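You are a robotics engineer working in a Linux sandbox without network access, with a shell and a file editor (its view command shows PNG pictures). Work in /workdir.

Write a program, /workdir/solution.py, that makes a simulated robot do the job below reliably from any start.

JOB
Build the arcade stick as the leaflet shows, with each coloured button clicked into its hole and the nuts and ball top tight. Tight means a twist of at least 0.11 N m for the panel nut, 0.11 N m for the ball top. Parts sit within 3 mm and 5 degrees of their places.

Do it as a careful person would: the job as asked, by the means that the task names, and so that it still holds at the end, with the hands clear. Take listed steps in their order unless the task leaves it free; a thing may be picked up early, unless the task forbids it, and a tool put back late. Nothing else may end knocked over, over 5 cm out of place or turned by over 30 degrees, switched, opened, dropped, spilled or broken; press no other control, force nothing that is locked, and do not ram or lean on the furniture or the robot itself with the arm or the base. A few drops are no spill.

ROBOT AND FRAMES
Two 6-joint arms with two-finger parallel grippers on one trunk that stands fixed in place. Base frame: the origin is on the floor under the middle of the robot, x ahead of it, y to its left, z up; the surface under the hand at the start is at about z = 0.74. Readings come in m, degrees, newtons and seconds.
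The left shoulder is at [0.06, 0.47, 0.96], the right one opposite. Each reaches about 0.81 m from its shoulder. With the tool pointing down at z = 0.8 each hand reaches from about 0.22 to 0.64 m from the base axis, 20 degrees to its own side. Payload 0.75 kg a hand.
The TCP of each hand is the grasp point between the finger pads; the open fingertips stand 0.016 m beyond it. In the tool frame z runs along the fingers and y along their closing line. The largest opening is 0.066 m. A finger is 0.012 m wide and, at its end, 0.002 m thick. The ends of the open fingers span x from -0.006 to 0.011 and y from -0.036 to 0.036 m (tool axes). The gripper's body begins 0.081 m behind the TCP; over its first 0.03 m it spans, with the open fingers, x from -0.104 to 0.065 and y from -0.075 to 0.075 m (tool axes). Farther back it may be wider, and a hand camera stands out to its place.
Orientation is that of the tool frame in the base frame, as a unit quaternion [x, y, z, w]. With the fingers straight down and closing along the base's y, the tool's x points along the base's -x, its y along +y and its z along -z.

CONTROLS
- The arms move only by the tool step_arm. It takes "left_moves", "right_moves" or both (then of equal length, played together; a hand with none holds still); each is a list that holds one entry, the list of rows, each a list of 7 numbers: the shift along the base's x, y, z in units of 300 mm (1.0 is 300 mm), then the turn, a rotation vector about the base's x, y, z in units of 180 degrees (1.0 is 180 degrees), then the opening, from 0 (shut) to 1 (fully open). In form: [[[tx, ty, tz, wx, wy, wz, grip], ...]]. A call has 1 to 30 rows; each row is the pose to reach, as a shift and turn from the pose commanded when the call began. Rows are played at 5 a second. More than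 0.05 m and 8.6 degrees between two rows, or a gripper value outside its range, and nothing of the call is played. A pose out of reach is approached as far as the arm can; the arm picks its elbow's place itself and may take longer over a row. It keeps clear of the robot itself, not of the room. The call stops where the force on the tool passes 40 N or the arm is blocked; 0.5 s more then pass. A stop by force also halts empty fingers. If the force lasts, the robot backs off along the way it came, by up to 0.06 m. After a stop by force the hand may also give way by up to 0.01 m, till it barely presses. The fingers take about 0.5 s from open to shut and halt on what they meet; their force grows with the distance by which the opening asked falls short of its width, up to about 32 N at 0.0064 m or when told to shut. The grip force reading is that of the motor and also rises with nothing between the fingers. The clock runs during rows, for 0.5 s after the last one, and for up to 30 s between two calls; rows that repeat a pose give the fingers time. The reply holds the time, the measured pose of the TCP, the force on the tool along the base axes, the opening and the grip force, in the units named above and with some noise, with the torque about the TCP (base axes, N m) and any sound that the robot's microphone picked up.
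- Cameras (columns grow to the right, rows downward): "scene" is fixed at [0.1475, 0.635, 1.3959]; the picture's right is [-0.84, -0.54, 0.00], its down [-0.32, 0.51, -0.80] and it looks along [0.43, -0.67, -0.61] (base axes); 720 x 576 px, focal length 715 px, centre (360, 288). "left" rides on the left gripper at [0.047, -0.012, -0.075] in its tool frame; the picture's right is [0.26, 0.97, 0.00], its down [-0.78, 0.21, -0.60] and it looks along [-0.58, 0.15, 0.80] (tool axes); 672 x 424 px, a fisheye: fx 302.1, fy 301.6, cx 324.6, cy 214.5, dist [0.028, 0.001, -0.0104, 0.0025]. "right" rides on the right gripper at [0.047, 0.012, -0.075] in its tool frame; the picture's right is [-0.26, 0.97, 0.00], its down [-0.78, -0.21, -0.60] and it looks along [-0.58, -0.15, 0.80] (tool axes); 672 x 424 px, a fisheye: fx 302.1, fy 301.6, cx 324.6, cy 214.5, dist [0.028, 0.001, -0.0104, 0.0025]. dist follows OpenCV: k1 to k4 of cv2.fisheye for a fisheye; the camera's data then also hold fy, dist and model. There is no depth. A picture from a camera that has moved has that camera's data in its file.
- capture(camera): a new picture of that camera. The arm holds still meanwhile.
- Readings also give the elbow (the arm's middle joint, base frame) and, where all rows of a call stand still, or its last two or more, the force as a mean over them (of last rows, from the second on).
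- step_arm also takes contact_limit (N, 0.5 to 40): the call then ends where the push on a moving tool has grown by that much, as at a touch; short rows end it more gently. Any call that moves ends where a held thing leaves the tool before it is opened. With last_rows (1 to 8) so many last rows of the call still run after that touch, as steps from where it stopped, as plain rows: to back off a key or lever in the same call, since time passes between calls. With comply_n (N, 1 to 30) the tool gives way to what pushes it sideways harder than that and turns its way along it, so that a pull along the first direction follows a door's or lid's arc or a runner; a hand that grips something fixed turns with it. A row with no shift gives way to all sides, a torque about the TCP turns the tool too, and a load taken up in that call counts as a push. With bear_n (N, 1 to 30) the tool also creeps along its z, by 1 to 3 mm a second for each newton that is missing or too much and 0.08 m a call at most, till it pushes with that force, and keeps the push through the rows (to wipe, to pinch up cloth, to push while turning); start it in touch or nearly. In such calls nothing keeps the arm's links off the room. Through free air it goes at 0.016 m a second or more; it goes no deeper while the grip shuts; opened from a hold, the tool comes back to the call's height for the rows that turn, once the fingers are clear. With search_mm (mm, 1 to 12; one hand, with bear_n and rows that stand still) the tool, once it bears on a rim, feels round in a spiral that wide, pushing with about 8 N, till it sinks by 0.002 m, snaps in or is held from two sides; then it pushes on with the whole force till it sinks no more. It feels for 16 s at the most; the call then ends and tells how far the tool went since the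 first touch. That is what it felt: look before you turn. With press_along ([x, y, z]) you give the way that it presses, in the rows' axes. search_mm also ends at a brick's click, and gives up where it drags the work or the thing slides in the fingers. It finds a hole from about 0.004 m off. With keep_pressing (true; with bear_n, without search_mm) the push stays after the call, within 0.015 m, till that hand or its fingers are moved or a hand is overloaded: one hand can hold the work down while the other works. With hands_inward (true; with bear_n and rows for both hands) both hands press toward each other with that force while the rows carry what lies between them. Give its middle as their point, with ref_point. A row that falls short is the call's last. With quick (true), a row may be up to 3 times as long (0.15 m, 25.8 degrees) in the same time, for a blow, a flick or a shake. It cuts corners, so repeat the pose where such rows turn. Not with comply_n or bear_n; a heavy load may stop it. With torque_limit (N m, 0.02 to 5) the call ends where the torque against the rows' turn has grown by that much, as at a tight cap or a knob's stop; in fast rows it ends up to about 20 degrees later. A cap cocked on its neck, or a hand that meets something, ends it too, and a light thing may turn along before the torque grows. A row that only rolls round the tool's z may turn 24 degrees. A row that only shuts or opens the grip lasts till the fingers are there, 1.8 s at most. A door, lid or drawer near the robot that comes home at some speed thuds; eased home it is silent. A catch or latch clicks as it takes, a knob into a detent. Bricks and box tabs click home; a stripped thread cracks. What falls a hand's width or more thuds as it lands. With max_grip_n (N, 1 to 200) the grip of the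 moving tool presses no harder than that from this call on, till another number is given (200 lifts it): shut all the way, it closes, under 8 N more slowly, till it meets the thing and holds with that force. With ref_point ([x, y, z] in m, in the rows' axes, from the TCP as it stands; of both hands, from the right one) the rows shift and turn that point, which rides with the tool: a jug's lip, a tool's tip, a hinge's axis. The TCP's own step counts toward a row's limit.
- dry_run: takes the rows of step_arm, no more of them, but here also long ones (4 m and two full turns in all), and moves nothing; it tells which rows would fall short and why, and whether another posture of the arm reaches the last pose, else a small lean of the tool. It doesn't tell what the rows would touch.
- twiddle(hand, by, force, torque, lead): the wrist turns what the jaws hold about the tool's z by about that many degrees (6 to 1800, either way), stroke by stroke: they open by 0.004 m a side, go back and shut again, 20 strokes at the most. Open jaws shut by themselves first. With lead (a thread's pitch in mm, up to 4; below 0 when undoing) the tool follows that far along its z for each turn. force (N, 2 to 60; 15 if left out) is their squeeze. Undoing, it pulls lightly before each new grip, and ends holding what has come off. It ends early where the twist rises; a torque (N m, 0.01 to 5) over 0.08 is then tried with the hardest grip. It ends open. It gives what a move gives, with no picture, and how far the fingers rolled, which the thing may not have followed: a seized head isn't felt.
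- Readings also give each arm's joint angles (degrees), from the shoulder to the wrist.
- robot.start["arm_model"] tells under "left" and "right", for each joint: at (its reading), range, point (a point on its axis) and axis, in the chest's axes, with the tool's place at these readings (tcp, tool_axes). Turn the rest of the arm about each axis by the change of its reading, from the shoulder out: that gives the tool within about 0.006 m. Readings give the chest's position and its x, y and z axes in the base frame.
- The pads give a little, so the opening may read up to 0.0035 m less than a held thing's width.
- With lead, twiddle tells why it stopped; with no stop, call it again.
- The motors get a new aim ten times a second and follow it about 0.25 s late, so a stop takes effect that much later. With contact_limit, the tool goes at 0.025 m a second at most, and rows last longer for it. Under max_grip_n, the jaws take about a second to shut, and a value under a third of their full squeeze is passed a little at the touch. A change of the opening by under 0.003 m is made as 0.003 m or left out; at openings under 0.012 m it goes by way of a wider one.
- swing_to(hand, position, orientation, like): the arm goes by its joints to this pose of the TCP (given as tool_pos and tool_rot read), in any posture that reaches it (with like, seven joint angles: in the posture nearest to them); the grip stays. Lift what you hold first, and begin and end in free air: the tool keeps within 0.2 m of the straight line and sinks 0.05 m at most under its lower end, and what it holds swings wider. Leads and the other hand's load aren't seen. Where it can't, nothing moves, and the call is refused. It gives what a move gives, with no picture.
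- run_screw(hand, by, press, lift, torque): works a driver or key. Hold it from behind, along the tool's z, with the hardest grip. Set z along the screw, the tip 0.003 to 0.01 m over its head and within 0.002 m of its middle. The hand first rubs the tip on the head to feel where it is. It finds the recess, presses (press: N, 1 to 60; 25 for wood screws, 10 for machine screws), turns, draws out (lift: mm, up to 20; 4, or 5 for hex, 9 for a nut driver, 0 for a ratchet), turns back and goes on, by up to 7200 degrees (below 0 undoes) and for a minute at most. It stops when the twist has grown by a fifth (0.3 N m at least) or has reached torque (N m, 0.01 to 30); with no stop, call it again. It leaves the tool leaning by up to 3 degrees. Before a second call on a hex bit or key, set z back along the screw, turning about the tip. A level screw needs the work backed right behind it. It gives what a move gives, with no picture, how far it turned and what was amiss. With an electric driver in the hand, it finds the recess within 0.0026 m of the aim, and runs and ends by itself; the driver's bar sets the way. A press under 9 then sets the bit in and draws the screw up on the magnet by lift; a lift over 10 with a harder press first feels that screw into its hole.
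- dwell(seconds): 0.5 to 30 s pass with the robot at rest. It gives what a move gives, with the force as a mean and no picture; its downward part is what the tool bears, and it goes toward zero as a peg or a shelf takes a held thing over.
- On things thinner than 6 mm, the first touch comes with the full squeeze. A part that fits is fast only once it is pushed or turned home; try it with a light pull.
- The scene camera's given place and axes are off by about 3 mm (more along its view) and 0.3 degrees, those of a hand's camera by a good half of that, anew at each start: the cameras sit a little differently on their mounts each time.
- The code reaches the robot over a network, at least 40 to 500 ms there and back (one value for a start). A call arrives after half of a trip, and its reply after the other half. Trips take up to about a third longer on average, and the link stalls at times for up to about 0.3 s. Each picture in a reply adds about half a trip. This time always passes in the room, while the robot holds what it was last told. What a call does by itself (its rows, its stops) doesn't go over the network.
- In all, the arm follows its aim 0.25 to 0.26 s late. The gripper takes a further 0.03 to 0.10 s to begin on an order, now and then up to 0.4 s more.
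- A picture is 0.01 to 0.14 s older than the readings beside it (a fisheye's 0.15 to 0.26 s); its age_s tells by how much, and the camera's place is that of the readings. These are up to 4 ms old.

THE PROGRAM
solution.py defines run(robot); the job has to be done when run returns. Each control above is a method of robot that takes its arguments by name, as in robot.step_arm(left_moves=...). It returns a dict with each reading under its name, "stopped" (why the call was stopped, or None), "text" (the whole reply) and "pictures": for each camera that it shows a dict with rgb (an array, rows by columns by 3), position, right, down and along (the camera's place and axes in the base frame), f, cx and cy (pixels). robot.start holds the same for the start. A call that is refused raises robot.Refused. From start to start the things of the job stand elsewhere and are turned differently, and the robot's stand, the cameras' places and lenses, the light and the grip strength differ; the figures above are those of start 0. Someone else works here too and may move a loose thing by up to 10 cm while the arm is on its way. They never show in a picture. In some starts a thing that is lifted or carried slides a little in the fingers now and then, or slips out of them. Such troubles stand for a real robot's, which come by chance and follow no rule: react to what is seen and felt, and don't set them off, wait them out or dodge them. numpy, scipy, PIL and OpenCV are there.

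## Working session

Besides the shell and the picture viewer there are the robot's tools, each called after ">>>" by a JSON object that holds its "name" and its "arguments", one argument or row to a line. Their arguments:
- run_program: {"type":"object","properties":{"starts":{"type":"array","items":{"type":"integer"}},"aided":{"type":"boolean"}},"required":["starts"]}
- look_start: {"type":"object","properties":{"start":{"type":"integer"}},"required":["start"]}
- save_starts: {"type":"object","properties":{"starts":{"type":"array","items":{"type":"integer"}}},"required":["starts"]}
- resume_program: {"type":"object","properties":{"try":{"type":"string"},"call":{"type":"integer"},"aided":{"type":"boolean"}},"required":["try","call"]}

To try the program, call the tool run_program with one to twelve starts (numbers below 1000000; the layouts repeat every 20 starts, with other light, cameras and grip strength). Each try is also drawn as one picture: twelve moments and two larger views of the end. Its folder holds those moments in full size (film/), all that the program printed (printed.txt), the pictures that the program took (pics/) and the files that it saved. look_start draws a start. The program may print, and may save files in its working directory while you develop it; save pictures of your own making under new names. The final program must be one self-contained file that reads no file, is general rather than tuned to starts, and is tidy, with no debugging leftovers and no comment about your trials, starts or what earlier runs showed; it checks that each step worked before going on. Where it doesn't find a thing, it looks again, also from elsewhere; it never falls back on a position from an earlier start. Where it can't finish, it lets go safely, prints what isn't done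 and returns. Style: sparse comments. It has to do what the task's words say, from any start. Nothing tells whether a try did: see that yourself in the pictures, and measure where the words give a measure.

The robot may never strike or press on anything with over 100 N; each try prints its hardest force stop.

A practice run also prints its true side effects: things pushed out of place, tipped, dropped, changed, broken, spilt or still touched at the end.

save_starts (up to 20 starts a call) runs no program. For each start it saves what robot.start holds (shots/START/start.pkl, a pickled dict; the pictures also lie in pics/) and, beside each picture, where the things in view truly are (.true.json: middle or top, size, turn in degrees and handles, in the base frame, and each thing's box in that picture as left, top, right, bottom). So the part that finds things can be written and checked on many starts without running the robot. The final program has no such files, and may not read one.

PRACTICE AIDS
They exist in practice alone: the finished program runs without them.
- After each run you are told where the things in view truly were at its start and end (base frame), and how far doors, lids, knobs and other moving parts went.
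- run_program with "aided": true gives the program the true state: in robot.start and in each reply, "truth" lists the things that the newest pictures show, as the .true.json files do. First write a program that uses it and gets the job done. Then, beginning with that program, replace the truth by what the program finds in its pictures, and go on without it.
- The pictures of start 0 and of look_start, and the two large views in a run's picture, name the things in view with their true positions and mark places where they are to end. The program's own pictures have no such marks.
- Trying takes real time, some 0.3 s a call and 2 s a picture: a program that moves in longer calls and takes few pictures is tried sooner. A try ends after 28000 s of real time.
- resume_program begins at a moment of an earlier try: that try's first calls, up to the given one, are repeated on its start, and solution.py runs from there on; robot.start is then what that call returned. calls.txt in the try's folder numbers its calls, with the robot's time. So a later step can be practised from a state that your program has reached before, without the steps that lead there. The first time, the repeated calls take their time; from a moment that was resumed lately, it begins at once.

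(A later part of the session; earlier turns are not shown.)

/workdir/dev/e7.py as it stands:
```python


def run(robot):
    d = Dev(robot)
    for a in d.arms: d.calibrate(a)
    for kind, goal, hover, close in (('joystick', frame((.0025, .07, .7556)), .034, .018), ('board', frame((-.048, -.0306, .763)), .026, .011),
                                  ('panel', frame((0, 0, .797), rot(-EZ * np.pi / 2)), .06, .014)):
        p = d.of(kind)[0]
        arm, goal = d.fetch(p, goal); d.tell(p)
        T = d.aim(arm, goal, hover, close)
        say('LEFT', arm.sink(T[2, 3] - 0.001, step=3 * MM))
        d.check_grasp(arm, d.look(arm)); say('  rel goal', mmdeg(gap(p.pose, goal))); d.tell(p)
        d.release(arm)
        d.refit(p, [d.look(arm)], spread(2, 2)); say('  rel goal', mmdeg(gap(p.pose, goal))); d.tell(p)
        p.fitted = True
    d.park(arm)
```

View /workdir/v/a.png

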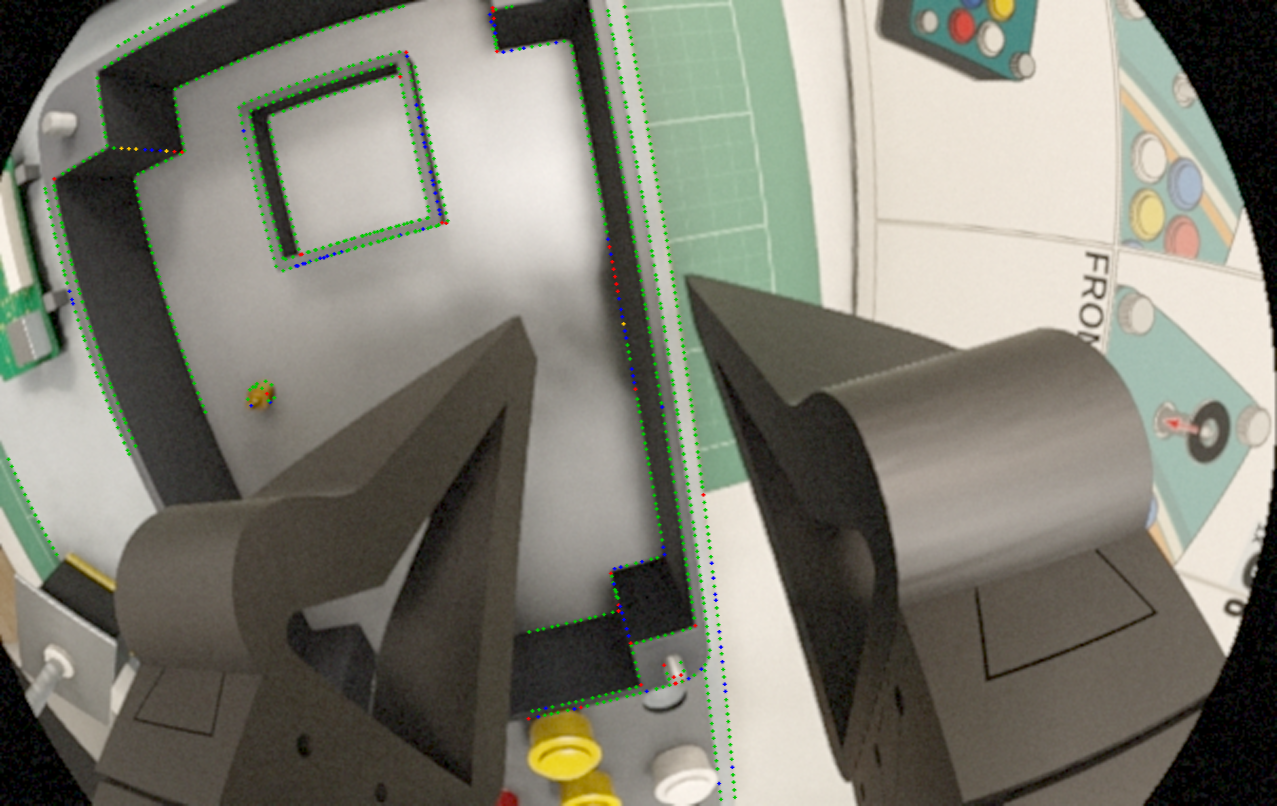

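```bash
cd /workdir/dev; ls; wc -l src/*.py common.py e7.py harness.py rl.py; cat mk.sh
```

```text
D15.pkl
D6.pkl
ba.py
ba2.pkl
ba2.py
cam.py
common.py
e1.py
e10.py
e11.py
e2.py
e3.py
e4.py
e5.py
e6.py
e7.py
e8.py
e9.py
explib.py
g.pkl
g2.pkl
g3_1.0.pkl
g3_2.0.pkl
g4.pkl
harness.py
kin.py
lib.py
mk.sh
mont.py
pfit.py
plt.py
poses15.pkl
poses6.pkl
poses6b.pkl
rl.py
show.py
src
src_v0
src_v1
t1.py
t10.py
t11.py
t12.py
t13.py
t14.py
t15.py
t16.py
t17.py
t18.py
t19.py
t2.py
t20.py
t21.py
t22.py
t23.py
t24.py
t25.py
t26.py
t27.py
t28.py
t29.py
t3.py
t30.py
t31.py
t32.py
t33.py
t34.py
t35.py
t36.py
t37.py
t38.py
t39.py
t4.py
t40.py
t41.py
t42.py
t43.py
t44.py
t5.py
t6.py
t7.py
t8.py
t9.py
trk.py
truth.py
zoom.py
  436 src/a_geom.py
  285 src/b_arm.py
  135 src/c_kit.py
   99 src/d_plan.py
  101 src/f_cell.py
   80 common.py
   16 e7.py
   26 harness.py
   34 rl.py
 1212 total
#!/bin/bash
cd /workdir/dev; cat src/[a-x]_*.py > lib.py; cat lib.py harness.py "$@" > /workdir/solution.py; python3 -m py_compile /workdir/solution.py
```

```bash
cd /workdir/dev; cat src/a_geom.py
```

```text
"""Builds the arcade stick. Places are in the kit frame: the base's axes, with x and y from the case's middle."""
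import copy
import functools
import itertools

import cv2
import numpy as np
from scipy import ndimage
from scipy.spatial.transform import Rotation

MM = 1e-3
DEG = np.pi / 180
EX, EY, EZ = np.eye(3)
norm = np.linalg.norm


class Trouble(Exception):
    """A step did not work out."""


def rot(v):
    return cv2.Rodrigues(np.asarray(v, float))[0]


def rotvec(R):
    return Rotation.from_matrix(R).as_rotvec()


def unit(v):
    return v / np.maximum(norm(v, axis=-1, keepdims=True), 1e-12)


def frame(p=(0, 0, 0), R=np.eye(3)):
    T = np.eye(4)
    T[:3, :3], T[:3, 3] = R, p
    return T


def inv(T):
    return frame(-T[:3, :3].T @ T[:3, 3], T[:3, :3].T)


def apply(T, P):
    return np.asarray(P) @ T[:3, :3].T + T[:3, 3]


def moved(T, d, pivot=None):
    """T shifted by d[:3] and turned by d[3:] about the pivot, its own origin if none is given."""
    pivot = T[:3, 3] if pivot is None else pivot
    R = rot(d[3:])
    return frame(pivot + d[:3] + R @ (T[:3, 3] - pivot), R @ T[:3, :3])


def shifted(T, v):
    return frame(T[:3, 3] + v, T[:3, :3])


def gap(A, B):
    return np.r_[A[:3, 3] - B[:3, 3], rotvec(A[:3, :3] @ B[:3, :3].T)]


def angle(a, b):
    return np.arccos(np.clip(unit(a) @ unit(b), -1, 1))


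def wrap(a, period=2 * np.pi):
    return (a + period / 2) % period - period / 2


def heading(v):
    return np.arctan2(v[1], v[0])


def level(a):
    return np.array([np.cos(a), np.sin(a), 0.0])


def spread(shift, turn):
    """Covariance of a pose from its deviations in mm and degrees."""
    return np.diag(np.r_[np.broadcast_to(shift, 3) * MM, np.broadcast_to(turn, 3) * DEG] ** 2 + 1e-12)


class View:
    """A picture with its lens and its camera's pose."""

    def __init__(self, picture, pose):
        self.rgb, self.pose = picture['rgb'], pose
        self.focal = np.array([picture['f'], picture.get('fy', picture['f'])])
        self.centre = np.array([picture['cx'], picture['cy']])
        self.dist = picture['dist'] if picture.get('model') == 'fisheye' else None
        self.smooth = cv2.GaussianBlur(self.rgb.astype(np.float32) / 255, (0, 0), 0.8) ** 0.8
        self.gx = cv2.Sobel(self.smooth, cv2.CV_32F, 1, 0, scale=1 / 8)
        self.gy = cv2.Sobel(self.smooth, cv2.CV_32F, 0, 1, scale=1 / 8)
        self.free = np.zeros(self.rgb.shape[:2], bool)
        self.free[3:-3, 3:-3] = True
        if self.dist is not None:
            v, u = np.indices(self.free.shape)
            self.free &= np.hypot(u - self.centre[0], v - self.centre[1]) < 325
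        self.maps = {}

    @property
    def eye(self):
        return self.pose[:3, 3]

    def bend(self, t):
        return np.polyval(list(self.dist[::-1]) + [1], t * t)

    def project(self, P):
        q = (np.asarray(P) - self.eye) @ self.pose[:3, :3]
        if self.dist is None:
            return q[..., :2] / np.maximum(q[..., 2:], 1e-3) * self.focal + self.centre
        r = np.maximum(norm(q[..., :2], axis=-1), 1e-9)
        t = np.arctan2(r, q[..., 2])
        return q[..., :2] * (t * self.bend(np.minimum(t, 1.4)) / r)[..., None] * self.focal + self.centre

    def ray(self, uv):
        m = (np.asarray(uv, float) - self.centre) / self.focal
        if self.dist is None:
            return unit(np.concatenate([m, np.ones_like(m[..., :1])], -1)) @ self.pose[:3, :3].T
        t = bent = norm(m, axis=-1, keepdims=True)
        for _ in range(5):
            t = bent / self.bend(t)
        return np.concatenate([unit(m) * np.sin(t), np.cos(t)], -1) @ self.pose[:3, :3].T

    def hit(self, uv, z):
        d = self.ray(uv)
        return self.eye + d * ((z - self.eye[2]) / d[..., 2:])

    def shows(self, uv):
        h, w = self.free.shape
        i = np.round(uv).astype(int)
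        return self.free[np.clip(i[..., 1], 0, h - 1), np.clip(i[..., 0], 0, w - 1)]

    @staticmethod
    def sample(image, uv):
        grid = uv.reshape(-1, uv.shape[-2], 2).astype(np.float32)
        return cv2.remap(image, grid, None, cv2.INTER_LINEAR).reshape(uv.shape[:-1] + image.shape[2:])

    def normals(self, P, T):
        uv = self.project(P)
        t = unit(self.project(P + T * 1e-4) - uv)
        return uv, np.stack([t[..., 1], -t[..., 0]], -1)

    def flow(self, P, pivot):
        """How the points move in the picture as their body shifts and turns about the pivot."""
        steps = [np.broadcast_to(e, P.shape) for e in np.eye(3)] + [np.cross(e, P - pivot) for e in np.eye(3)]
        return np.moveaxis(self.project(P + 1e-5 * np.array(steps)) - self.project(P), 0, -1) / 1e-5

    def edge_score(self, uv, n, blur):
        """How well edges with these normals show at these pixels."""
        if blur not in self.maps:
            xx, yy, xy = (self.gx ** 2).sum(2), (self.gy ** 2).sum(2), (self.gx * self.gy).sum(2)
            size, way = np.sqrt(xx + yy), np.arctan2(2 * xy, xx - yy)
            size = np.clip((size - 0.008) / 0.045, 0, 1) * self.free
            maps = np.array([cv2.GaussianBlur(size * np.maximum(np.cos(way - np.float32(k * np.pi / 4)), 0) ** 4, (0, 0), blur)
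                             for k in range(8)])
            self.maps[blur] = maps - 0.7 * maps.mean(0)
        h, w = self.free.shape
        i = (uv + 0.5).astype(np.int32)
        way = np.round(np.arctan2(n[..., 1], n[..., 0]) / (np.pi / 8)).astype(int) % 8
        return self.maps[blur][way, np.clip(i[..., 1], 0, h - 1), np.clip(i[..., 0], 0, w - 1)]

    def peaks(self, uv, n, reach):
        """Along each normal, at every half pixel: the exact place of an edge there, and its strength."""
        o = np.arange(-reach - 0.5, reach + 0.51, 0.5)
        line = uv[:, None] + o[:, None] * n[:, None]
        gx, gy = self.sample(self.gx, line), self.sample(self.gy, line)
        nx, ny = n[:, 0, None, None], n[:, 1, None, None]
        across, along = norm(gx * nx + gy * ny, axis=2), norm(gx * ny - gy * nx, axis=2)
        a, b, c = across[:, :-2], across[:, 1:-1], across[:, 2:]
        peak = (b >= a) & (b > c) & (b > 1.5 * along[:, 1:-1]) & (b > 0.01)
        return o[1:-1] + peak * 0.25 * (a - c) / np.minimum(a - 2 * b + c, -1e-9), peak * b

    def find_edges(self, uv, n, reach):
        """Distance to the likeliest edge along each normal, and its weight."""
        off, size = self.peaks(uv, n, reach)
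        best = np.arange(len(uv)), (np.sqrt(np.minimum(size, 0.12)) * np.exp(-0.5 * (off / (0.6 * reach)) ** 2)).argmax(1)
        return off[best], np.minimum(size[best] / 0.04, 1)


class Shape:
    """Edges, round sides and solid blocks of a body. Sizes are given in mm."""

    step = 1.2

    def __init__(self):
        self.P, self.T, self.W = np.zeros((0, 3)), np.zeros((0, 3)), np.zeros(0)
        self.boxes, self.drums, self.sides, self.balls = [], [], [], []

    def add(self, P, T, weight):
        self.P, self.T = np.vstack([self.P, P * MM]), np.vstack([self.T, np.broadcast_to(T, P.shape)])
        self.W = np.r_[self.W, np.full(len(P), weight)]

    def line(self, a, b, weight=1.0):
        a, b = np.array(a, float), np.array(b, float)
        n = max(2, int(norm(b - a) / self.step))
        self.add(a + (b - a) * ((np.arange(n) + 0.5) / n)[:, None], unit(b - a), weight)

    def loop(self, corners, z, weight=1.0):
        for a, b in zip(corners, corners[1:] + corners[:1]):
            self.line((*a, z), (*b, z), weight)

    def circle(self, centre, r, weight=1.0, start=0.0, span=2 * np.pi):
        n = max(int(1.6 * span), int(r * span / self.step))
        a = start + span * (np.arange(n) + 0.5) / n
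        self.add(np.array(centre) + r * np.c_[np.cos(a), np.sin(a), 0 * a], np.c_[-np.sin(a), np.cos(a), 0 * a], weight)

    def outline(self, x, y, z, r=0.0, weight=1.0):
        for k in range(2):
            self.line((x[k], y[0] + r, z), (x[k], y[1] - r, z), weight)
            self.line((x[0] + r, y[k], z), (x[1] - r, y[k], z), weight)
        if r > 2:
            for k, c in enumerate([(x[1] - r, y[1] - r), (x[0] + r, y[1] - r), (x[0] + r, y[0] + r), (x[1] - r, y[0] + r)]):
                self.circle((*c, z), r, weight, k * np.pi / 2, np.pi / 2)

    def solid(self, x, y, z):
        self.boxes.append(np.sort(np.array([x, y, z], float)).T * MM)

    def box(self, x, y, z, weight=1.0):
        self.solid(x, y, z)
        for h in z:
            self.outline(x, y, h, 0, weight)
        for c in itertools.product(x, y):
            self.line((*c, z[0]), (*c, z[1]), weight)

    def drum(self, r, z, at=(0, 0), rims=(1.0, 1.0), weight=1.0):
        self.drums.append(np.array([*at, r, *z]) * MM)
        if weight:
            self.sides.append((self.drums[-1], weight))
        for h, w in zip(z, rims):
            if w:
                self.circle((*at, h), r, w)

    def bounds(self):
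        corners = self.boxes + [[(x - r, y - r, z0), (x + r, y + r, z1)] for x, y, r, z0, z1 in self.drums]
        corners = np.vstack(corners + [[centre - r, centre + r] for centre, r in self.balls])
        return corners.min(0), corners.max(0)

    def edges(self, eye):
        """Points, tangents and weights of the edges, with the outlines of round parts as the eye sees them."""
        P, T, W = [self.P], [self.T], [self.W]
        for (x, y, r, z0, z1), weight in self.sides:
            d = eye[:2] - (x, y)
            if norm(d) > 1.2 * r:
                n = max(1, int((z1 - z0) / MM / self.step))
                for a in heading(d) + np.array([-1, 1]) * np.arccos(r / norm(d)):
                    P.append(r * level(a) + np.c_[np.full(n, x), np.full(n, y), z0 + (z1 - z0) * (np.arange(n) + 0.5) / n])
                    T.append(np.tile(EZ, (n, 1)))
                    W.append(np.full(n, weight))
        for centre, r in self.balls:
            d = eye - centre
            e1 = unit(np.cross(d, (0.3, 0.5, 0.1)))
            e2, a, k = np.cross(unit(d), e1), np.arange(90)[:, None] * np.pi / 45, r * r / (d @ d)
            P.append(centre + k * d + r * np.sqrt(1 - k) * (np.cos(a) * e1 + np.sin(a) * e2))
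            T.append(np.cos(a) * e2 - np.sin(a) * e1)
            W.append(np.ones(90))
        return np.vstack(P), np.vstack(T), np.concatenate(W)

    def hides(self, P, eye, grow=-0.3 * MM):
        """Which points lie behind the solids."""
        d = (eye - P)[:, None] + 1e-12
        hidden = np.zeros(len(P), bool)
        if self.boxes:
            B = np.array(self.boxes)
            a, b = (B[:, 0] - grow - P[:, None]) / d, (B[:, 1] + grow - P[:, None]) / d
            hidden |= (np.maximum(np.minimum(a, b).max(2), 0) < np.minimum(np.maximum(a, b).min(2), 1)).any(1)
        if self.drums:
            x, y, r, z0, z1 = np.array(self.drums).T
            px, py, dd = P[:, :1] - x, P[:, 1:2] - y, (d[..., :2] ** 2).sum(2)
            mid = -(px * d[..., 0] + py * d[..., 1]) / dd
            half = np.sqrt(np.maximum(mid ** 2 - (px ** 2 + py ** 2 - (r + grow) ** 2) / dd, 0))
            a, b = (z0 - grow - P[:, 2:]) / d[..., 2], (z1 + grow - P[:, 2:]) / d[..., 2]
            first = np.maximum(np.maximum(np.minimum(a, b), mid - half), 0)
            hidden |= (first < np.minimum(np.minimum(np.maximum(a, b), mid + half), 1)).any(1)
        for centre, r in self.balls:
            t = np.clip(((centre - P) * d[:, 0]).sum(1) / (d[:, 0] ** 2).sum(1), 0, 1)
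            hidden |= norm(P + t[:, None] * d[:, 0] - centre, axis=1) < r + grow
        return hidden

    def distance(self, P):
        """Distance of each point from the solids, below zero inside."""
        best = np.full(len(P), 1.0)
        parts = []
        if self.boxes:
            B = np.array(self.boxes)
            parts.append(np.maximum(B[:, 0] - P[:, None], P[:, None] - B[:, 1]))
        if self.drums:
            x, y, r, z0, z1 = np.array(self.drums).T
            parts.append(np.stack([np.hypot(P[:, :1] - x, P[:, 1:2] - y) - r, np.maximum(z0 - P[:, 2:], P[:, 2:] - z1)], -1))
        for out in parts:
            best = np.minimum(best, (norm(np.maximum(out, 0), axis=2) + np.minimum(out.max(2), 0)).min(1))
        for centre, r in self.balls:
            best = np.minimum(best, norm(P - centre, axis=1) - r)
        return best


class Thing:
    def __init__(self, kind, shape, pose, colour=None):
        self.kind, self.shape, self.pose, self.colour = kind, shape, pose, colour
        self.fitted = False

    @property
    def at(self):
        return self.pose[:3, 3]

    @property
    def axis(self):
        return self.pose[:3, 2]

    def put(self, pose):
        other = copy.copy(self)
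        other.pose = pose
        return other


def seen_edges(view, things, others=()):
    """The edges of the things that neither they, the others nor the fingers hide."""
    parts = []
    for thing in things:
        P, T, W = thing.shape.edges(apply(inv(thing.pose), view.eye))
        parts.append((apply(thing.pose, P), T @ thing.pose[:3, :3].T, W))
    P, T, W = (np.concatenate(x) for x in zip(*parts))
    uv = view.project(P)
    length = np.cumsum(np.minimum(norm(view.project(P + T * Shape.step * MM) - uv, axis=1) / 4, 1))
    keep = np.nonzero(view.shows(uv) & (np.diff(np.floor(length), prepend=0) > 0))[0]
    for group, grow in ((things, -0.3 * MM), (others, 0.7 * MM)):
        for thing in group:
            back = inv(thing.pose)
            keep = keep[~thing.shape.hides(apply(back, P[keep]), apply(back, view.eye), grow)]
    return P[keep], T[keep], W[keep]


class Fit:
    """The motion d about a pivot that lays model edges on those of the pictures."""

    def __init__(self, views, sets, pivot, cov, d, reaches):
        self.pivot, prior = pivot, np.linalg.inv(cov)
        for reach in reaches:
            motion, rows = moved(np.eye(4), d, pivot), []
            for view, (P, T, W) in zip(views, sets):
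                P = apply(motion, P)
                uv, n = view.normals(P, T @ motion[:3, :3].T)
                off, w = view.find_edges(uv, n, reach)
                rows.append((np.einsum('ij,ijk->ik', n, view.flow(P, pivot + d[:3])), off, w * W, W))
            J, off, w, W = (np.concatenate(x) for x in zip(*rows))
            step = np.zeros(6)
            for scale in (0.5, 0.35, 0.3):
                soft = w / (1 + ((off - J @ step) / (scale * reach)) ** 2) ** 2
                self.info = (J.T * soft) @ J
                step = np.linalg.solve(self.info + prior, (J.T * soft) @ off - prior @ d)
            d = d + step
        self.d, self.cov, self.count = d, np.linalg.inv(self.info + prior), W.sum()
        self.matched = (w * np.exp(-((off - J @ step) / 0.9) ** 2)).sum()
        self.share = self.matched / self.count
        self.merit = self.matched - 0.5 * d @ prior @ d
        self.unbiased = d + np.linalg.solve(self.info + np.linalg.inv(spread(30, 10)), prior @ d)


def guesses(views, sets, pivot, cov, count):
    """The likeliest motions on a grid over the directions in which the picture is most in doubt."""
    sizes, axes = np.linalg.eigh(cov)
    root = axes * np.sqrt(np.maximum(sizes, 0))
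    thin = max(1, sum(len(s[0]) for s in sets) // 350)
    data = [(view, *view.normals(P[::thin], T[::thin]), view.flow(P[::thin], pivot), W[::thin])
            for view, (P, T, W) in zip(views, sets)]
    A = np.vstack([np.einsum('ij,ijk->ik', n, flow) for _, _, n, flow, _ in data]) @ root
    _, pixels, ways = np.linalg.svd(A / np.sqrt(len(A)), full_matrices=False)
    for step in (1.5, 2.5, 4.0, 6.0):
        halves = (2.7 * pixels[:4] / step + 0.5).astype(int)
        if np.prod(2 * halves + 1) < 9000:
            break
    grid = np.stack(np.meshgrid(*[np.arange(-h, h + 1) for h in halves], indexing='ij'), -1) * step / pixels[:4]
    D = grid @ ways[:4] @ root.T
    score = sum(view.edge_score(uv + (D @ flow.reshape(-1, 6).T).reshape(D.shape[:-1] + (-1, 2)), n, max(1.5, 0.8 * step)) @ W
                for view, uv, n, flow, W in data)
    score = score * np.exp(-0.015 * (grid ** 2).sum(-1))
    peak = score == ndimage.maximum_filter(score, 3)
    return D[peak][np.argsort(-score[peak])[:count]], step


def rivals(views, sets, pivot, cov, d, count=160, reach=16):
    """The best of many quick fits that start from around d."""
    motion, prior, rows = moved(np.eye(4), d, pivot), np.linalg.inv(cov), []
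    thin = max(1, sum(len(s[0]) for s in sets) // 300)
    for view, (P, T, W) in zip(views, sets):
        P = apply(motion, P[::thin])
        uv, n = view.normals(P, T[::thin] @ motion[:3, :3].T)
        rows.append((np.einsum('ij,ijk->ik', n, view.flow(P, pivot + d[:3])), *view.peaks(uv, n, reach), thin * W[::thin]))
    J, off, size, W = (np.concatenate(x) for x in zip(*rows))
    size, outer, points = np.minimum(size / 0.04, 1), (J[:, :, None] * J[:, None]).reshape(-1, 36), np.arange(len(J))
    root = np.linalg.cholesky(np.linalg.inv(J.T @ J / len(J) / 5 ** 2 + prior))
    D = np.random.default_rng(0).normal(size=(count, 6)) @ root.T
    for blur in (2.5, 1.7, 1.1, 0.7):
        mass, pull = (ndimage.gaussian_filter1d(x, 2 * blur, mode='constant') * 5 * blur for x in (size, size * off))
        pull = pull / (mass + 1e-9)
        for _ in range(3):
            at = points, np.clip(np.round(2 * (D @ J.T + reach)).astype(int), 0, 4 * reach)
            w = W * np.minimum(mass[at], 1)
            D = np.linalg.solve((w @ outer).reshape(-1, 6, 6) + prior, ((w * pull[at]) @ J - prior @ d)[..., None])[..., 0]
    merit = w.sum(1) - 0.5 * (((d + D) @ prior) * (d + D)).sum(1)
    best = []
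    for k in np.argsort(-merit)[:30]:
        if all(np.abs(J @ (D[k] - other)).max() > 2 for other in best):
            best.append(D[k])
    return d + np.array(best[:3])


def align(views, things, cov, others=(), pivot=None, tries=3):
    """Fits things, as one rigid body, to the pictures; None where too little of them is in view."""
    pivot = things[0].at if pivot is None else pivot

    def edges(d):
        there = [t.put(moved(t.pose, d, pivot)) for t in things]
        back = inv(moved(np.eye(4), d, pivot))
        found = [(v, seen_edges(v, there, others)) for v in views]
        found = [(v, (apply(back, P), T @ back[:3, :3].T, W)) for v, (P, T, W) in found if len(P) > 5]
        return tuple(zip(*found)) if sum(len(s[0]) for _, s in found) > 15 else None

    def best_of(starts, reaches):
        return max((Fit(*data, pivot, cov, d, reaches) for d in starts), key=lambda f: f.merit)

    data = edges(np.zeros(6))
    if data is None:
        return None
    starts, step = guesses(*data, pivot, cov, tries)
    best = best_of(starts, (2 * step + 1, step + 2, 3, 2))
    for _ in range(3):
        data = edges(best.d)
        if data is None:
            return None
        last = Fit(*data, pivot, cov, best.d, (3, 2, 2))
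        best = best_of(rivals(*data, pivot, cov, last.d), (3, 2, 2))
        if best.merit < 1.02 * last.merit:
            return max(best, last, key=lambda f: f.merit)
    return best
```

```bash
cd /workdir/dev; cat src/b_arm.py
```

```text
FINGER = np.array([(16, -3, 6.9, 0, 2.1), (-15, -14.5, 14, 3, 15.5), (-30, -20, 21, 4.6, 21),
                   (-42, -27, 31, 5, 24), (-58, -25, 28, 5, 25), (-78, -22, 24, 5, 25)]) * MM
MOUNT = frame((0.047, 0.012, -0.075), rot(EZ * 14.85 * DEG) @ rot(EY * -36.63 * DEG) @ rot(EZ * 90 * DEG))
LIMITS = np.array([(-100, 150), (-90, 67.5), (24, 165), (-150, 150), (12, 121), (-171, 171)]) * DEG
OPEN = 0.066


def finger_corners(width, side):
    return np.array([[(x, side * (y + width / 2), z) for x in (x0, x1) for y in (y0, y1)] for z, x0, x1, y0, y1 in FINGER])


def finger_shape(width):
    shape, w = Shape(), width / MM / 2
    for s in (1, -1):
        shape.line((3.8, s * w, 16), (-1.6, s * w, 16), 2.0)
        shape.line((7.2, s * (w + 2.9), 14.1), (13.1, s * (w + 15.5), -15))
        shape.line((-3.5, s * (w + 0.15), 14.2), (-19.5, s * (w + 4.6), -30))
    return shape


def tool_turn(way, lean, roll=0.0):
    """Tool axes for fingers that lean from straight down toward the heading; with no roll the camera is under them."""
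    return rot(EZ * way) @ rot(EY * (np.pi - lean)) @ rot(EZ * roll)


class Arm:
    """One arm: its kinematics, what pictures have taught about its errors, and moves that allow for its friction."""

    PRIOR = np.r_[np.array([1.0, 1.0, 1.0, 2.5, 2.5, 2.5]) * DEG, [4 * MM] * 3, [0.4 * DEG] * 2, [1 * MM] * 3, [0.2 * DEG] * 3,
                  [0.025] * 4, [0.2 * DEG] * 3]
    LOCAL = spread(0.6, 0.15)
    # A moving joint trails its aim by the sag, and by the band against its way.
    SAG = np.array([0, -1.3, -0.35, 0, -0.15, 0]) * DEG
    BAND = np.array([0.17, 0.88, 0.36, 0.1, 0.12, 0.13]) * DEG

    def __init__(self, robot, name, origin):
        self.robot, self.name, self.origin = robot, name, origin
        self.side = 1 if name == 'right' else -1
        self.signs = np.array([self.side, 1, 1, self.side, 1, self.side])
        model = robot.start['arm_model'][name]
        shoulder, elbow, wrist = (np.array(model['point'][k]) for k in (1, 3, 5))
        self.shoulder = shoulder + np.round(robot.start['chest position'], 3) - origin
        self.links = norm(elbow - shoulder), norm(wrist - elbow), norm(model['tcp'] - wrist)
        out = level(self.side * model['at'][0] * DEG)
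        self.crook = np.arctan2((elbow - shoulder) @ out, (elbow - shoulder)[2]) - model['at'][1] * DEG
        mirror = np.diag([1.0, self.side, 1, 1])
        self.mount = mirror @ MOUNT @ np.diag([self.side, 1.0, 1, 1])
        self.offsets, self.seen = np.zeros(6), []
        self.solve()
        self.sag, self.band = self.SAG.copy(), self.BAND.copy()
        self.opening, self.held, self.grasp = OPEN, None, None
        self.read(robot.start)
        self.aim = self.forward(self.q)[0]

    def forward(self, q):
        """Tool pose, Jacobian and joint places."""
        yaw = rot(EZ * q[0])
        fore = yaw @ rot(EY * (q[1] + q[2]))
        elbow = self.shoulder + self.links[0] * yaw @ (np.sin(q[1] + self.crook), 0, np.cos(q[1] + self.crook))
        wrist = elbow + self.links[1] * fore[:, 2]
        hand = fore @ rot(EZ * q[3]) @ rot(EY * q[4])
        tcp = wrist + self.links[2] * hand[:, 2]
        axes = np.array([EZ, yaw[:, 1], yaw[:, 1], fore[:, 2], hand[:, 1], hand[:, 2]])
        places = np.array([self.shoulder, self.shoulder, elbow, wrist, wrist, wrist])
        return frame(tcp, hand @ rot(EZ * q[5])), np.vstack([np.cross(axes, tcp - places).T, axes.T]), places

    def inverse(self, T):
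        a, b, c = self.links
        w = T[:3, 3] - c * T[:3, 2] - self.shoulder
        d = min(norm(w), a + b - 1e-5)
        upper = angle(w, EZ) - np.arccos(np.clip((a * a + d * d - b * b) / (2 * a * d), -1, 1))
        fore = upper + np.pi - np.arccos(np.clip((a * a + b * b - d * d) / (2 * a * b), -1, 1))
        R = (rot(EZ * heading(w)) @ rot(EY * fore)).T @ T[:3, :3]
        return np.array([heading(w), upper - self.crook, fore - upper + self.crook, np.arctan2(R[1, 2], R[0, 2]),
                         np.arccos(np.clip(R[2, 2], -1, 1)), np.arctan2(R[2, 1], -R[2, 0])])

    def room(self, T):
        """How far the joints stay from their limits at this pose, in radians."""
        q = self.inverse(T) - self.offsets
        return np.minimum(q - LIMITS[:, 0], LIMITS[:, 1] - q).min()

    def basis(self, q):
        """The modelled pose, and how each of the arm's unknown errors would move it."""
        T, J, places = self.forward(q + self.offsets)
        R, tcp, wrist = T[:3, :3], T[:3, 3], places[3]
        tips = [np.r_[np.cross(e, tcp - self.shoulder), e] for e in (EX, EY)]
        lever = [-np.cross(J[3:, j], x - places[j])[2] for j, x in ((1, wrist), (2, tcp), (3, tcp), (4, tcp))]
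        hand = (tcp + wrist) / 2 + 0.01 * R[:, 0]
        slack = [np.tanh(-np.cross(J[3:, j], hand - wrist)[2] / 0.01) for j in (3, 4, 5)]
        return T, np.c_[J, np.eye(6)[:, :3], np.transpose(tips), np.kron(np.eye(2), R), J[:, 1:5] * lever, J[:, 3:] * slack]

    def nearness(self, q):
        return np.array([np.exp(-0.5 * (norm(q - s[0]) / 0.3) ** 2) for s in self.seen])

    def solve(self):
        """Gaussian regression of the tool poses seen in pictures on the joint readings."""
        n = len(self.seen)
        self.theta, self.alpha = np.zeros(len(self.PRIOR)), np.zeros((n, 6))
        for _ in range(2 if n else 0):
            poses, F = zip(*[self.basis(q) for q, _, _ in self.seen])
            self.F = np.vstack(F)
            mean = np.r_[-self.offsets, self.theta[6:] * 0]
            y = np.concatenate([gap(s[1], T) for s, T in zip(self.seen, poses)]) - self.F @ mean
            K = (self.F * self.PRIOR ** 2) @ self.F.T + np.kron([self.nearness(s[0]) for s in self.seen], self.LOCAL)
            for i, s in enumerate(self.seen):
                K[6 * i:6 * i + 6, 6 * i:6 * i + 6] += s[2] + spread(0.15, 0.03) * min(n - i, 6)
            self.gain = np.linalg.inv(K)
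            self.alpha = (self.gain @ y).reshape(n, 6)
            self.theta = mean + self.PRIOR ** 2 * (self.F.T @ self.alpha.ravel())
            self.offsets = self.offsets + self.theta[:6]
            self.theta[:6] = 0

    def learn(self, pose, cov):
        self.seen = [s for s in self.seen if norm(s[0] - self.q) > 0.03 or np.trace(s[2]) < 0.3 * np.trace(cov)]
        self.seen.append((self.q.copy(), pose, cov))
        if len(self.seen) > 60:
            self.seen.pop(int(np.argmax([self.nearness(s[0]).sum() for s in self.seen[:-12]])))
        self.solve()

    def error(self, q):
        T, F = self.basis(q)
        return T, F @ self.theta + self.LOCAL @ (self.nearness(q) @ self.alpha)

    def doubt(self):
        F = self.basis(self.q)[1]
        cov = (F * self.PRIOR ** 2) @ F.T + self.LOCAL
        if self.seen:
            k = (F * self.PRIOR ** 2) @ self.F.T + np.kron(self.nearness(self.q), self.LOCAL)
            cov = cov - k @ self.gain @ k.T
        return cov + spread(0.4, 0.1)

    @property
    def pose(self):
        return moved(*self.error(self.q))

    @property
    def at(self):
        return self.pose[:3, 3]

    def joints(self, T):
        """The readings at which the tool truly stands at T."""
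        q = self.inverse(T) - self.offsets
        for _ in range(2):
            q = self.inverse(moved(T, -self.error(q)[1])) - self.offsets
        return q

    def read(self, reply):
        self.reply = reply
        name = self.name
        q = np.delete(reply[name + '_joint angles'], 2) * self.signs * DEG
        told = frame(reply[name + '_tool_pos'] - self.origin, Rotation.from_quat(reply[name + '_tool_rot']).as_matrix())
        T, J, _ = self.forward(q)
        weight = np.linalg.inv(spread(0.05, 0.05))
        self.q = q + np.linalg.solve(J.T @ weight @ J + np.eye(6) / (0.035 * DEG) ** 2, J.T @ weight @ gap(told, T))
        self.width = reply[name + '_gripper_width']
        self.force = np.array(reply.get(name + '_mean force', reply[name + '_wrist_force']))
        if self.held:
            self.held.pose = self.pose @ self.grasp

    def send(self, aims, width=None, **options):
        """Plays the commanded poses, adding rows where a step is too long. False if the call was stopped."""
        rows, last = [], self.aim
        self.opening = self.opening if width is None else width
        for T in aims:
            d = gap(T, last)
            n = int(max(norm(d[:3]) / 0.047, norm(d[3:]) / (8.3 * DEG))) + 1
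            rows += [moved(last, d * k / n) for k in range(1, n + 1)]
            last = T
        while rows:
            part, rows = rows[:30], rows[30:]
            moves = [[*(gap(T, self.aim) / np.repeat([0.3, np.pi], 3)).tolist(), float(np.clip(self.opening / OPEN, 0, 1))] for T in part]
            reply = self.robot.step_arm(**{self.name + '_moves': [moves]}, **options)
            self.aim = part[-1]
            self.read(reply)
            if reply['stopped'] or 'out of reach' in reply['text']:
                self.aim = self.forward(self.q)[0]
                return False
        return True

    def drive(self, q, way):
        """The command that brings the joints to q when they come the given ways."""
        return self.forward(q + self.sag + self.band * way)[0]

    def follow(self, path, width=None, rest=True, free=True, **options):
        """Leads the joints along a path at the edge of their friction bands; at rest they are left in the middle."""
        aims, way = [], np.zeros(6)
        for q, last in zip(path, [self.q] + list(path)):
            way = np.clip(way + (q - last) / (0.02 * DEG), -1, 1)
            aims.append(self.drive(q, way))
        far = np.abs(path[-1] - self.q) > 1.5 * DEG
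        done = self.send(aims + aims[-1:] * 2 + [self.drive(path[-1], 0)] * rest, width, **options)
        if done and free:
            miss = far * np.clip(path[-1] - self.q, -0.5 * DEG, 0.5 * DEG)
            self.sag += 0.15 * miss
            self.band = np.maximum(self.band + 0.1 * miss * way, 0.5 * self.BAND)
        return done

    def settle(self, T, within=0.4 * MM, point=(0, 0, 0), tries=5):
        """Comes down to T again and again along one short way, shifted by the last miss of the point on the tool."""
        q = self.joints(T)
        lead = 5 * MM * EZ + 1.5 * MM * level(q[0] + np.pi / 2)
        way = np.sign(q - self.joints(shifted(T, lead)))
        aim = self.drive(q, way)
        for k in range(tries):
            back = self.forward(self.inverse(shifted(aim, lead)) - way * (2 * self.band + (0, 0, 0, 0.2 * DEG, 0.2 * DEG, 0.2 * DEG)))[0]
            self.send([back, back] + [shifted(aim, lead * s) for s in (1, 0.6, 0.25, 0, 0)])
            pivot = apply(self.pose, point)
            miss = np.r_[apply(T, point) - pivot, gap(T, self.pose)[3:]]
            note('settle', k, mmdeg(miss))
            if norm(miss[3:]) < 0.5 * DEG or k > 1:
                miss[3:] = 0
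                if norm(miss[:2]) < within and abs(miss[2]) < 1.5 * MM:
                    return True
            aim = moved(aim, miss * (0.7 if k else 1), pivot)
        return False

    def sink(self, z, give=3 * MM, step=4 * MM):
        """Lowers a settled tool to the height z, or till it lags by `give`; tells how far above z it stays."""
        lag = 0
        while self.at[2] - z > 0.5 * MM and lag < give:
            before = self.at[2]
            drop = np.clip(before - z, MM, step)
            self.send([shifted(self.aim, -drop * s * EZ) for s in (0.5, 1, 1)])
            lag = 0.85 * lag + drop - (before - self.at[2])
            note('sink', self.at * 1e3, 'lag %.1f' % (lag * 1e3), self.force)
        return self.at[2] - z

    def line(self, T, speed, start=None):
        start = self.pose if start is None else start
        d = gap(T, start)
        n = int(max(norm(d[:3]) / speed / 0.2, norm(d[3:]) / (6 * DEG))) + 1
        ease = [k / n for k in range(1, n)] + ([1 - 0.3 / n] if n > 1 else []) + [1]
        return [self.joints(moved(start, d * s)) for s in ease]

    def move(self, T, speed=0.1, **options):
        return self.follow(self.line(T, speed), **options)

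    def arc(self, T, start):
        """A path by the joints; for free air."""
        start = self.joints(start)
        d = self.joints(T) - start
        n = int(max(np.abs(d * (2.5, 2.5, 1.5, 1, 1, 1)).max() / (7 * DEG), 1)) + 1
        return [start + d * (0.5 * s + 0.25 - 0.25 * np.cos(np.pi * s)) for s in np.arange(1, n + 1) / n]

    def within_reach(self, T):
        """T, drawn toward the shoulder as far as the elbow needs."""
        wrist = T[:3, 3] - self.links[2] * T[:3, 2] - self.shoulder
        return shifted(T, -unit(wrist * (1, 1, 0)) * max(0, norm(wrist) - 0.588) * 1.05)

    def jaws(self, width, force=None, rows=2):
        self.send([self.aim] * rows, width, **({'max_grip_n': force} if force else {}))

    def take_over(self, T):
        """An absolute move, after which the commanded pose is known exactly."""
        self.read(self.robot.swing_to(hand=self.name, position=(T[:3, 3] + self.origin).tolist(),
                                      orientation=Rotation.from_matrix(T[:3, :3]).as_quat().tolist()))
        self.aim = T

    def picture(self):
        return self.robot.capture(camera=self.name)['pictures'][self.name]

    def view(self):
        view = View(self.picture(), self.pose @ self.mount)
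        view.tool, view.width = self.pose, self.width
        mask = np.zeros(view.free.shape, np.uint8)
        for side in (1, -1):
            corners = apply(view.tool, finger_corners(self.width, side))
            for V in np.concatenate([corners[:-1], corners[1:]], 1):
                between = V[:, None, None] + (V[:, None] - V[:, None, None]) * np.linspace(0, 1, 4)[:, None]
                cv2.fillConvexPoly(mask, cv2.convexHull(np.round(view.project(between.reshape(-1, 3))).astype(np.int32)), 1)
        view.free &= cv2.dilate(mask, np.ones((7, 7), np.uint8)) == 0
        return view

    def find_mount(self, shots):
        """Fits the camera's place on the hand to the fingertips in (picture, opening) shots."""
        views = [View(picture, self.mount) for picture, _ in shots]
        sets = [finger_shape(width).edges(EZ) for _, width in shots]
        pivot, cov = self.mount[:3, 3], spread(2.0, 0.15)
        starts, step = guesses(views, sets, pivot, cov, 4)
        fit = max((Fit(views, sets, pivot, cov, d, (6, 4, 3, 2, 2)) for d in starts), key=lambda f: f.merit)
        if fit.share > 0.4:
            self.mount = inv(moved(np.eye(4), fit.d, pivot)) @ self.mount
        return fit
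```

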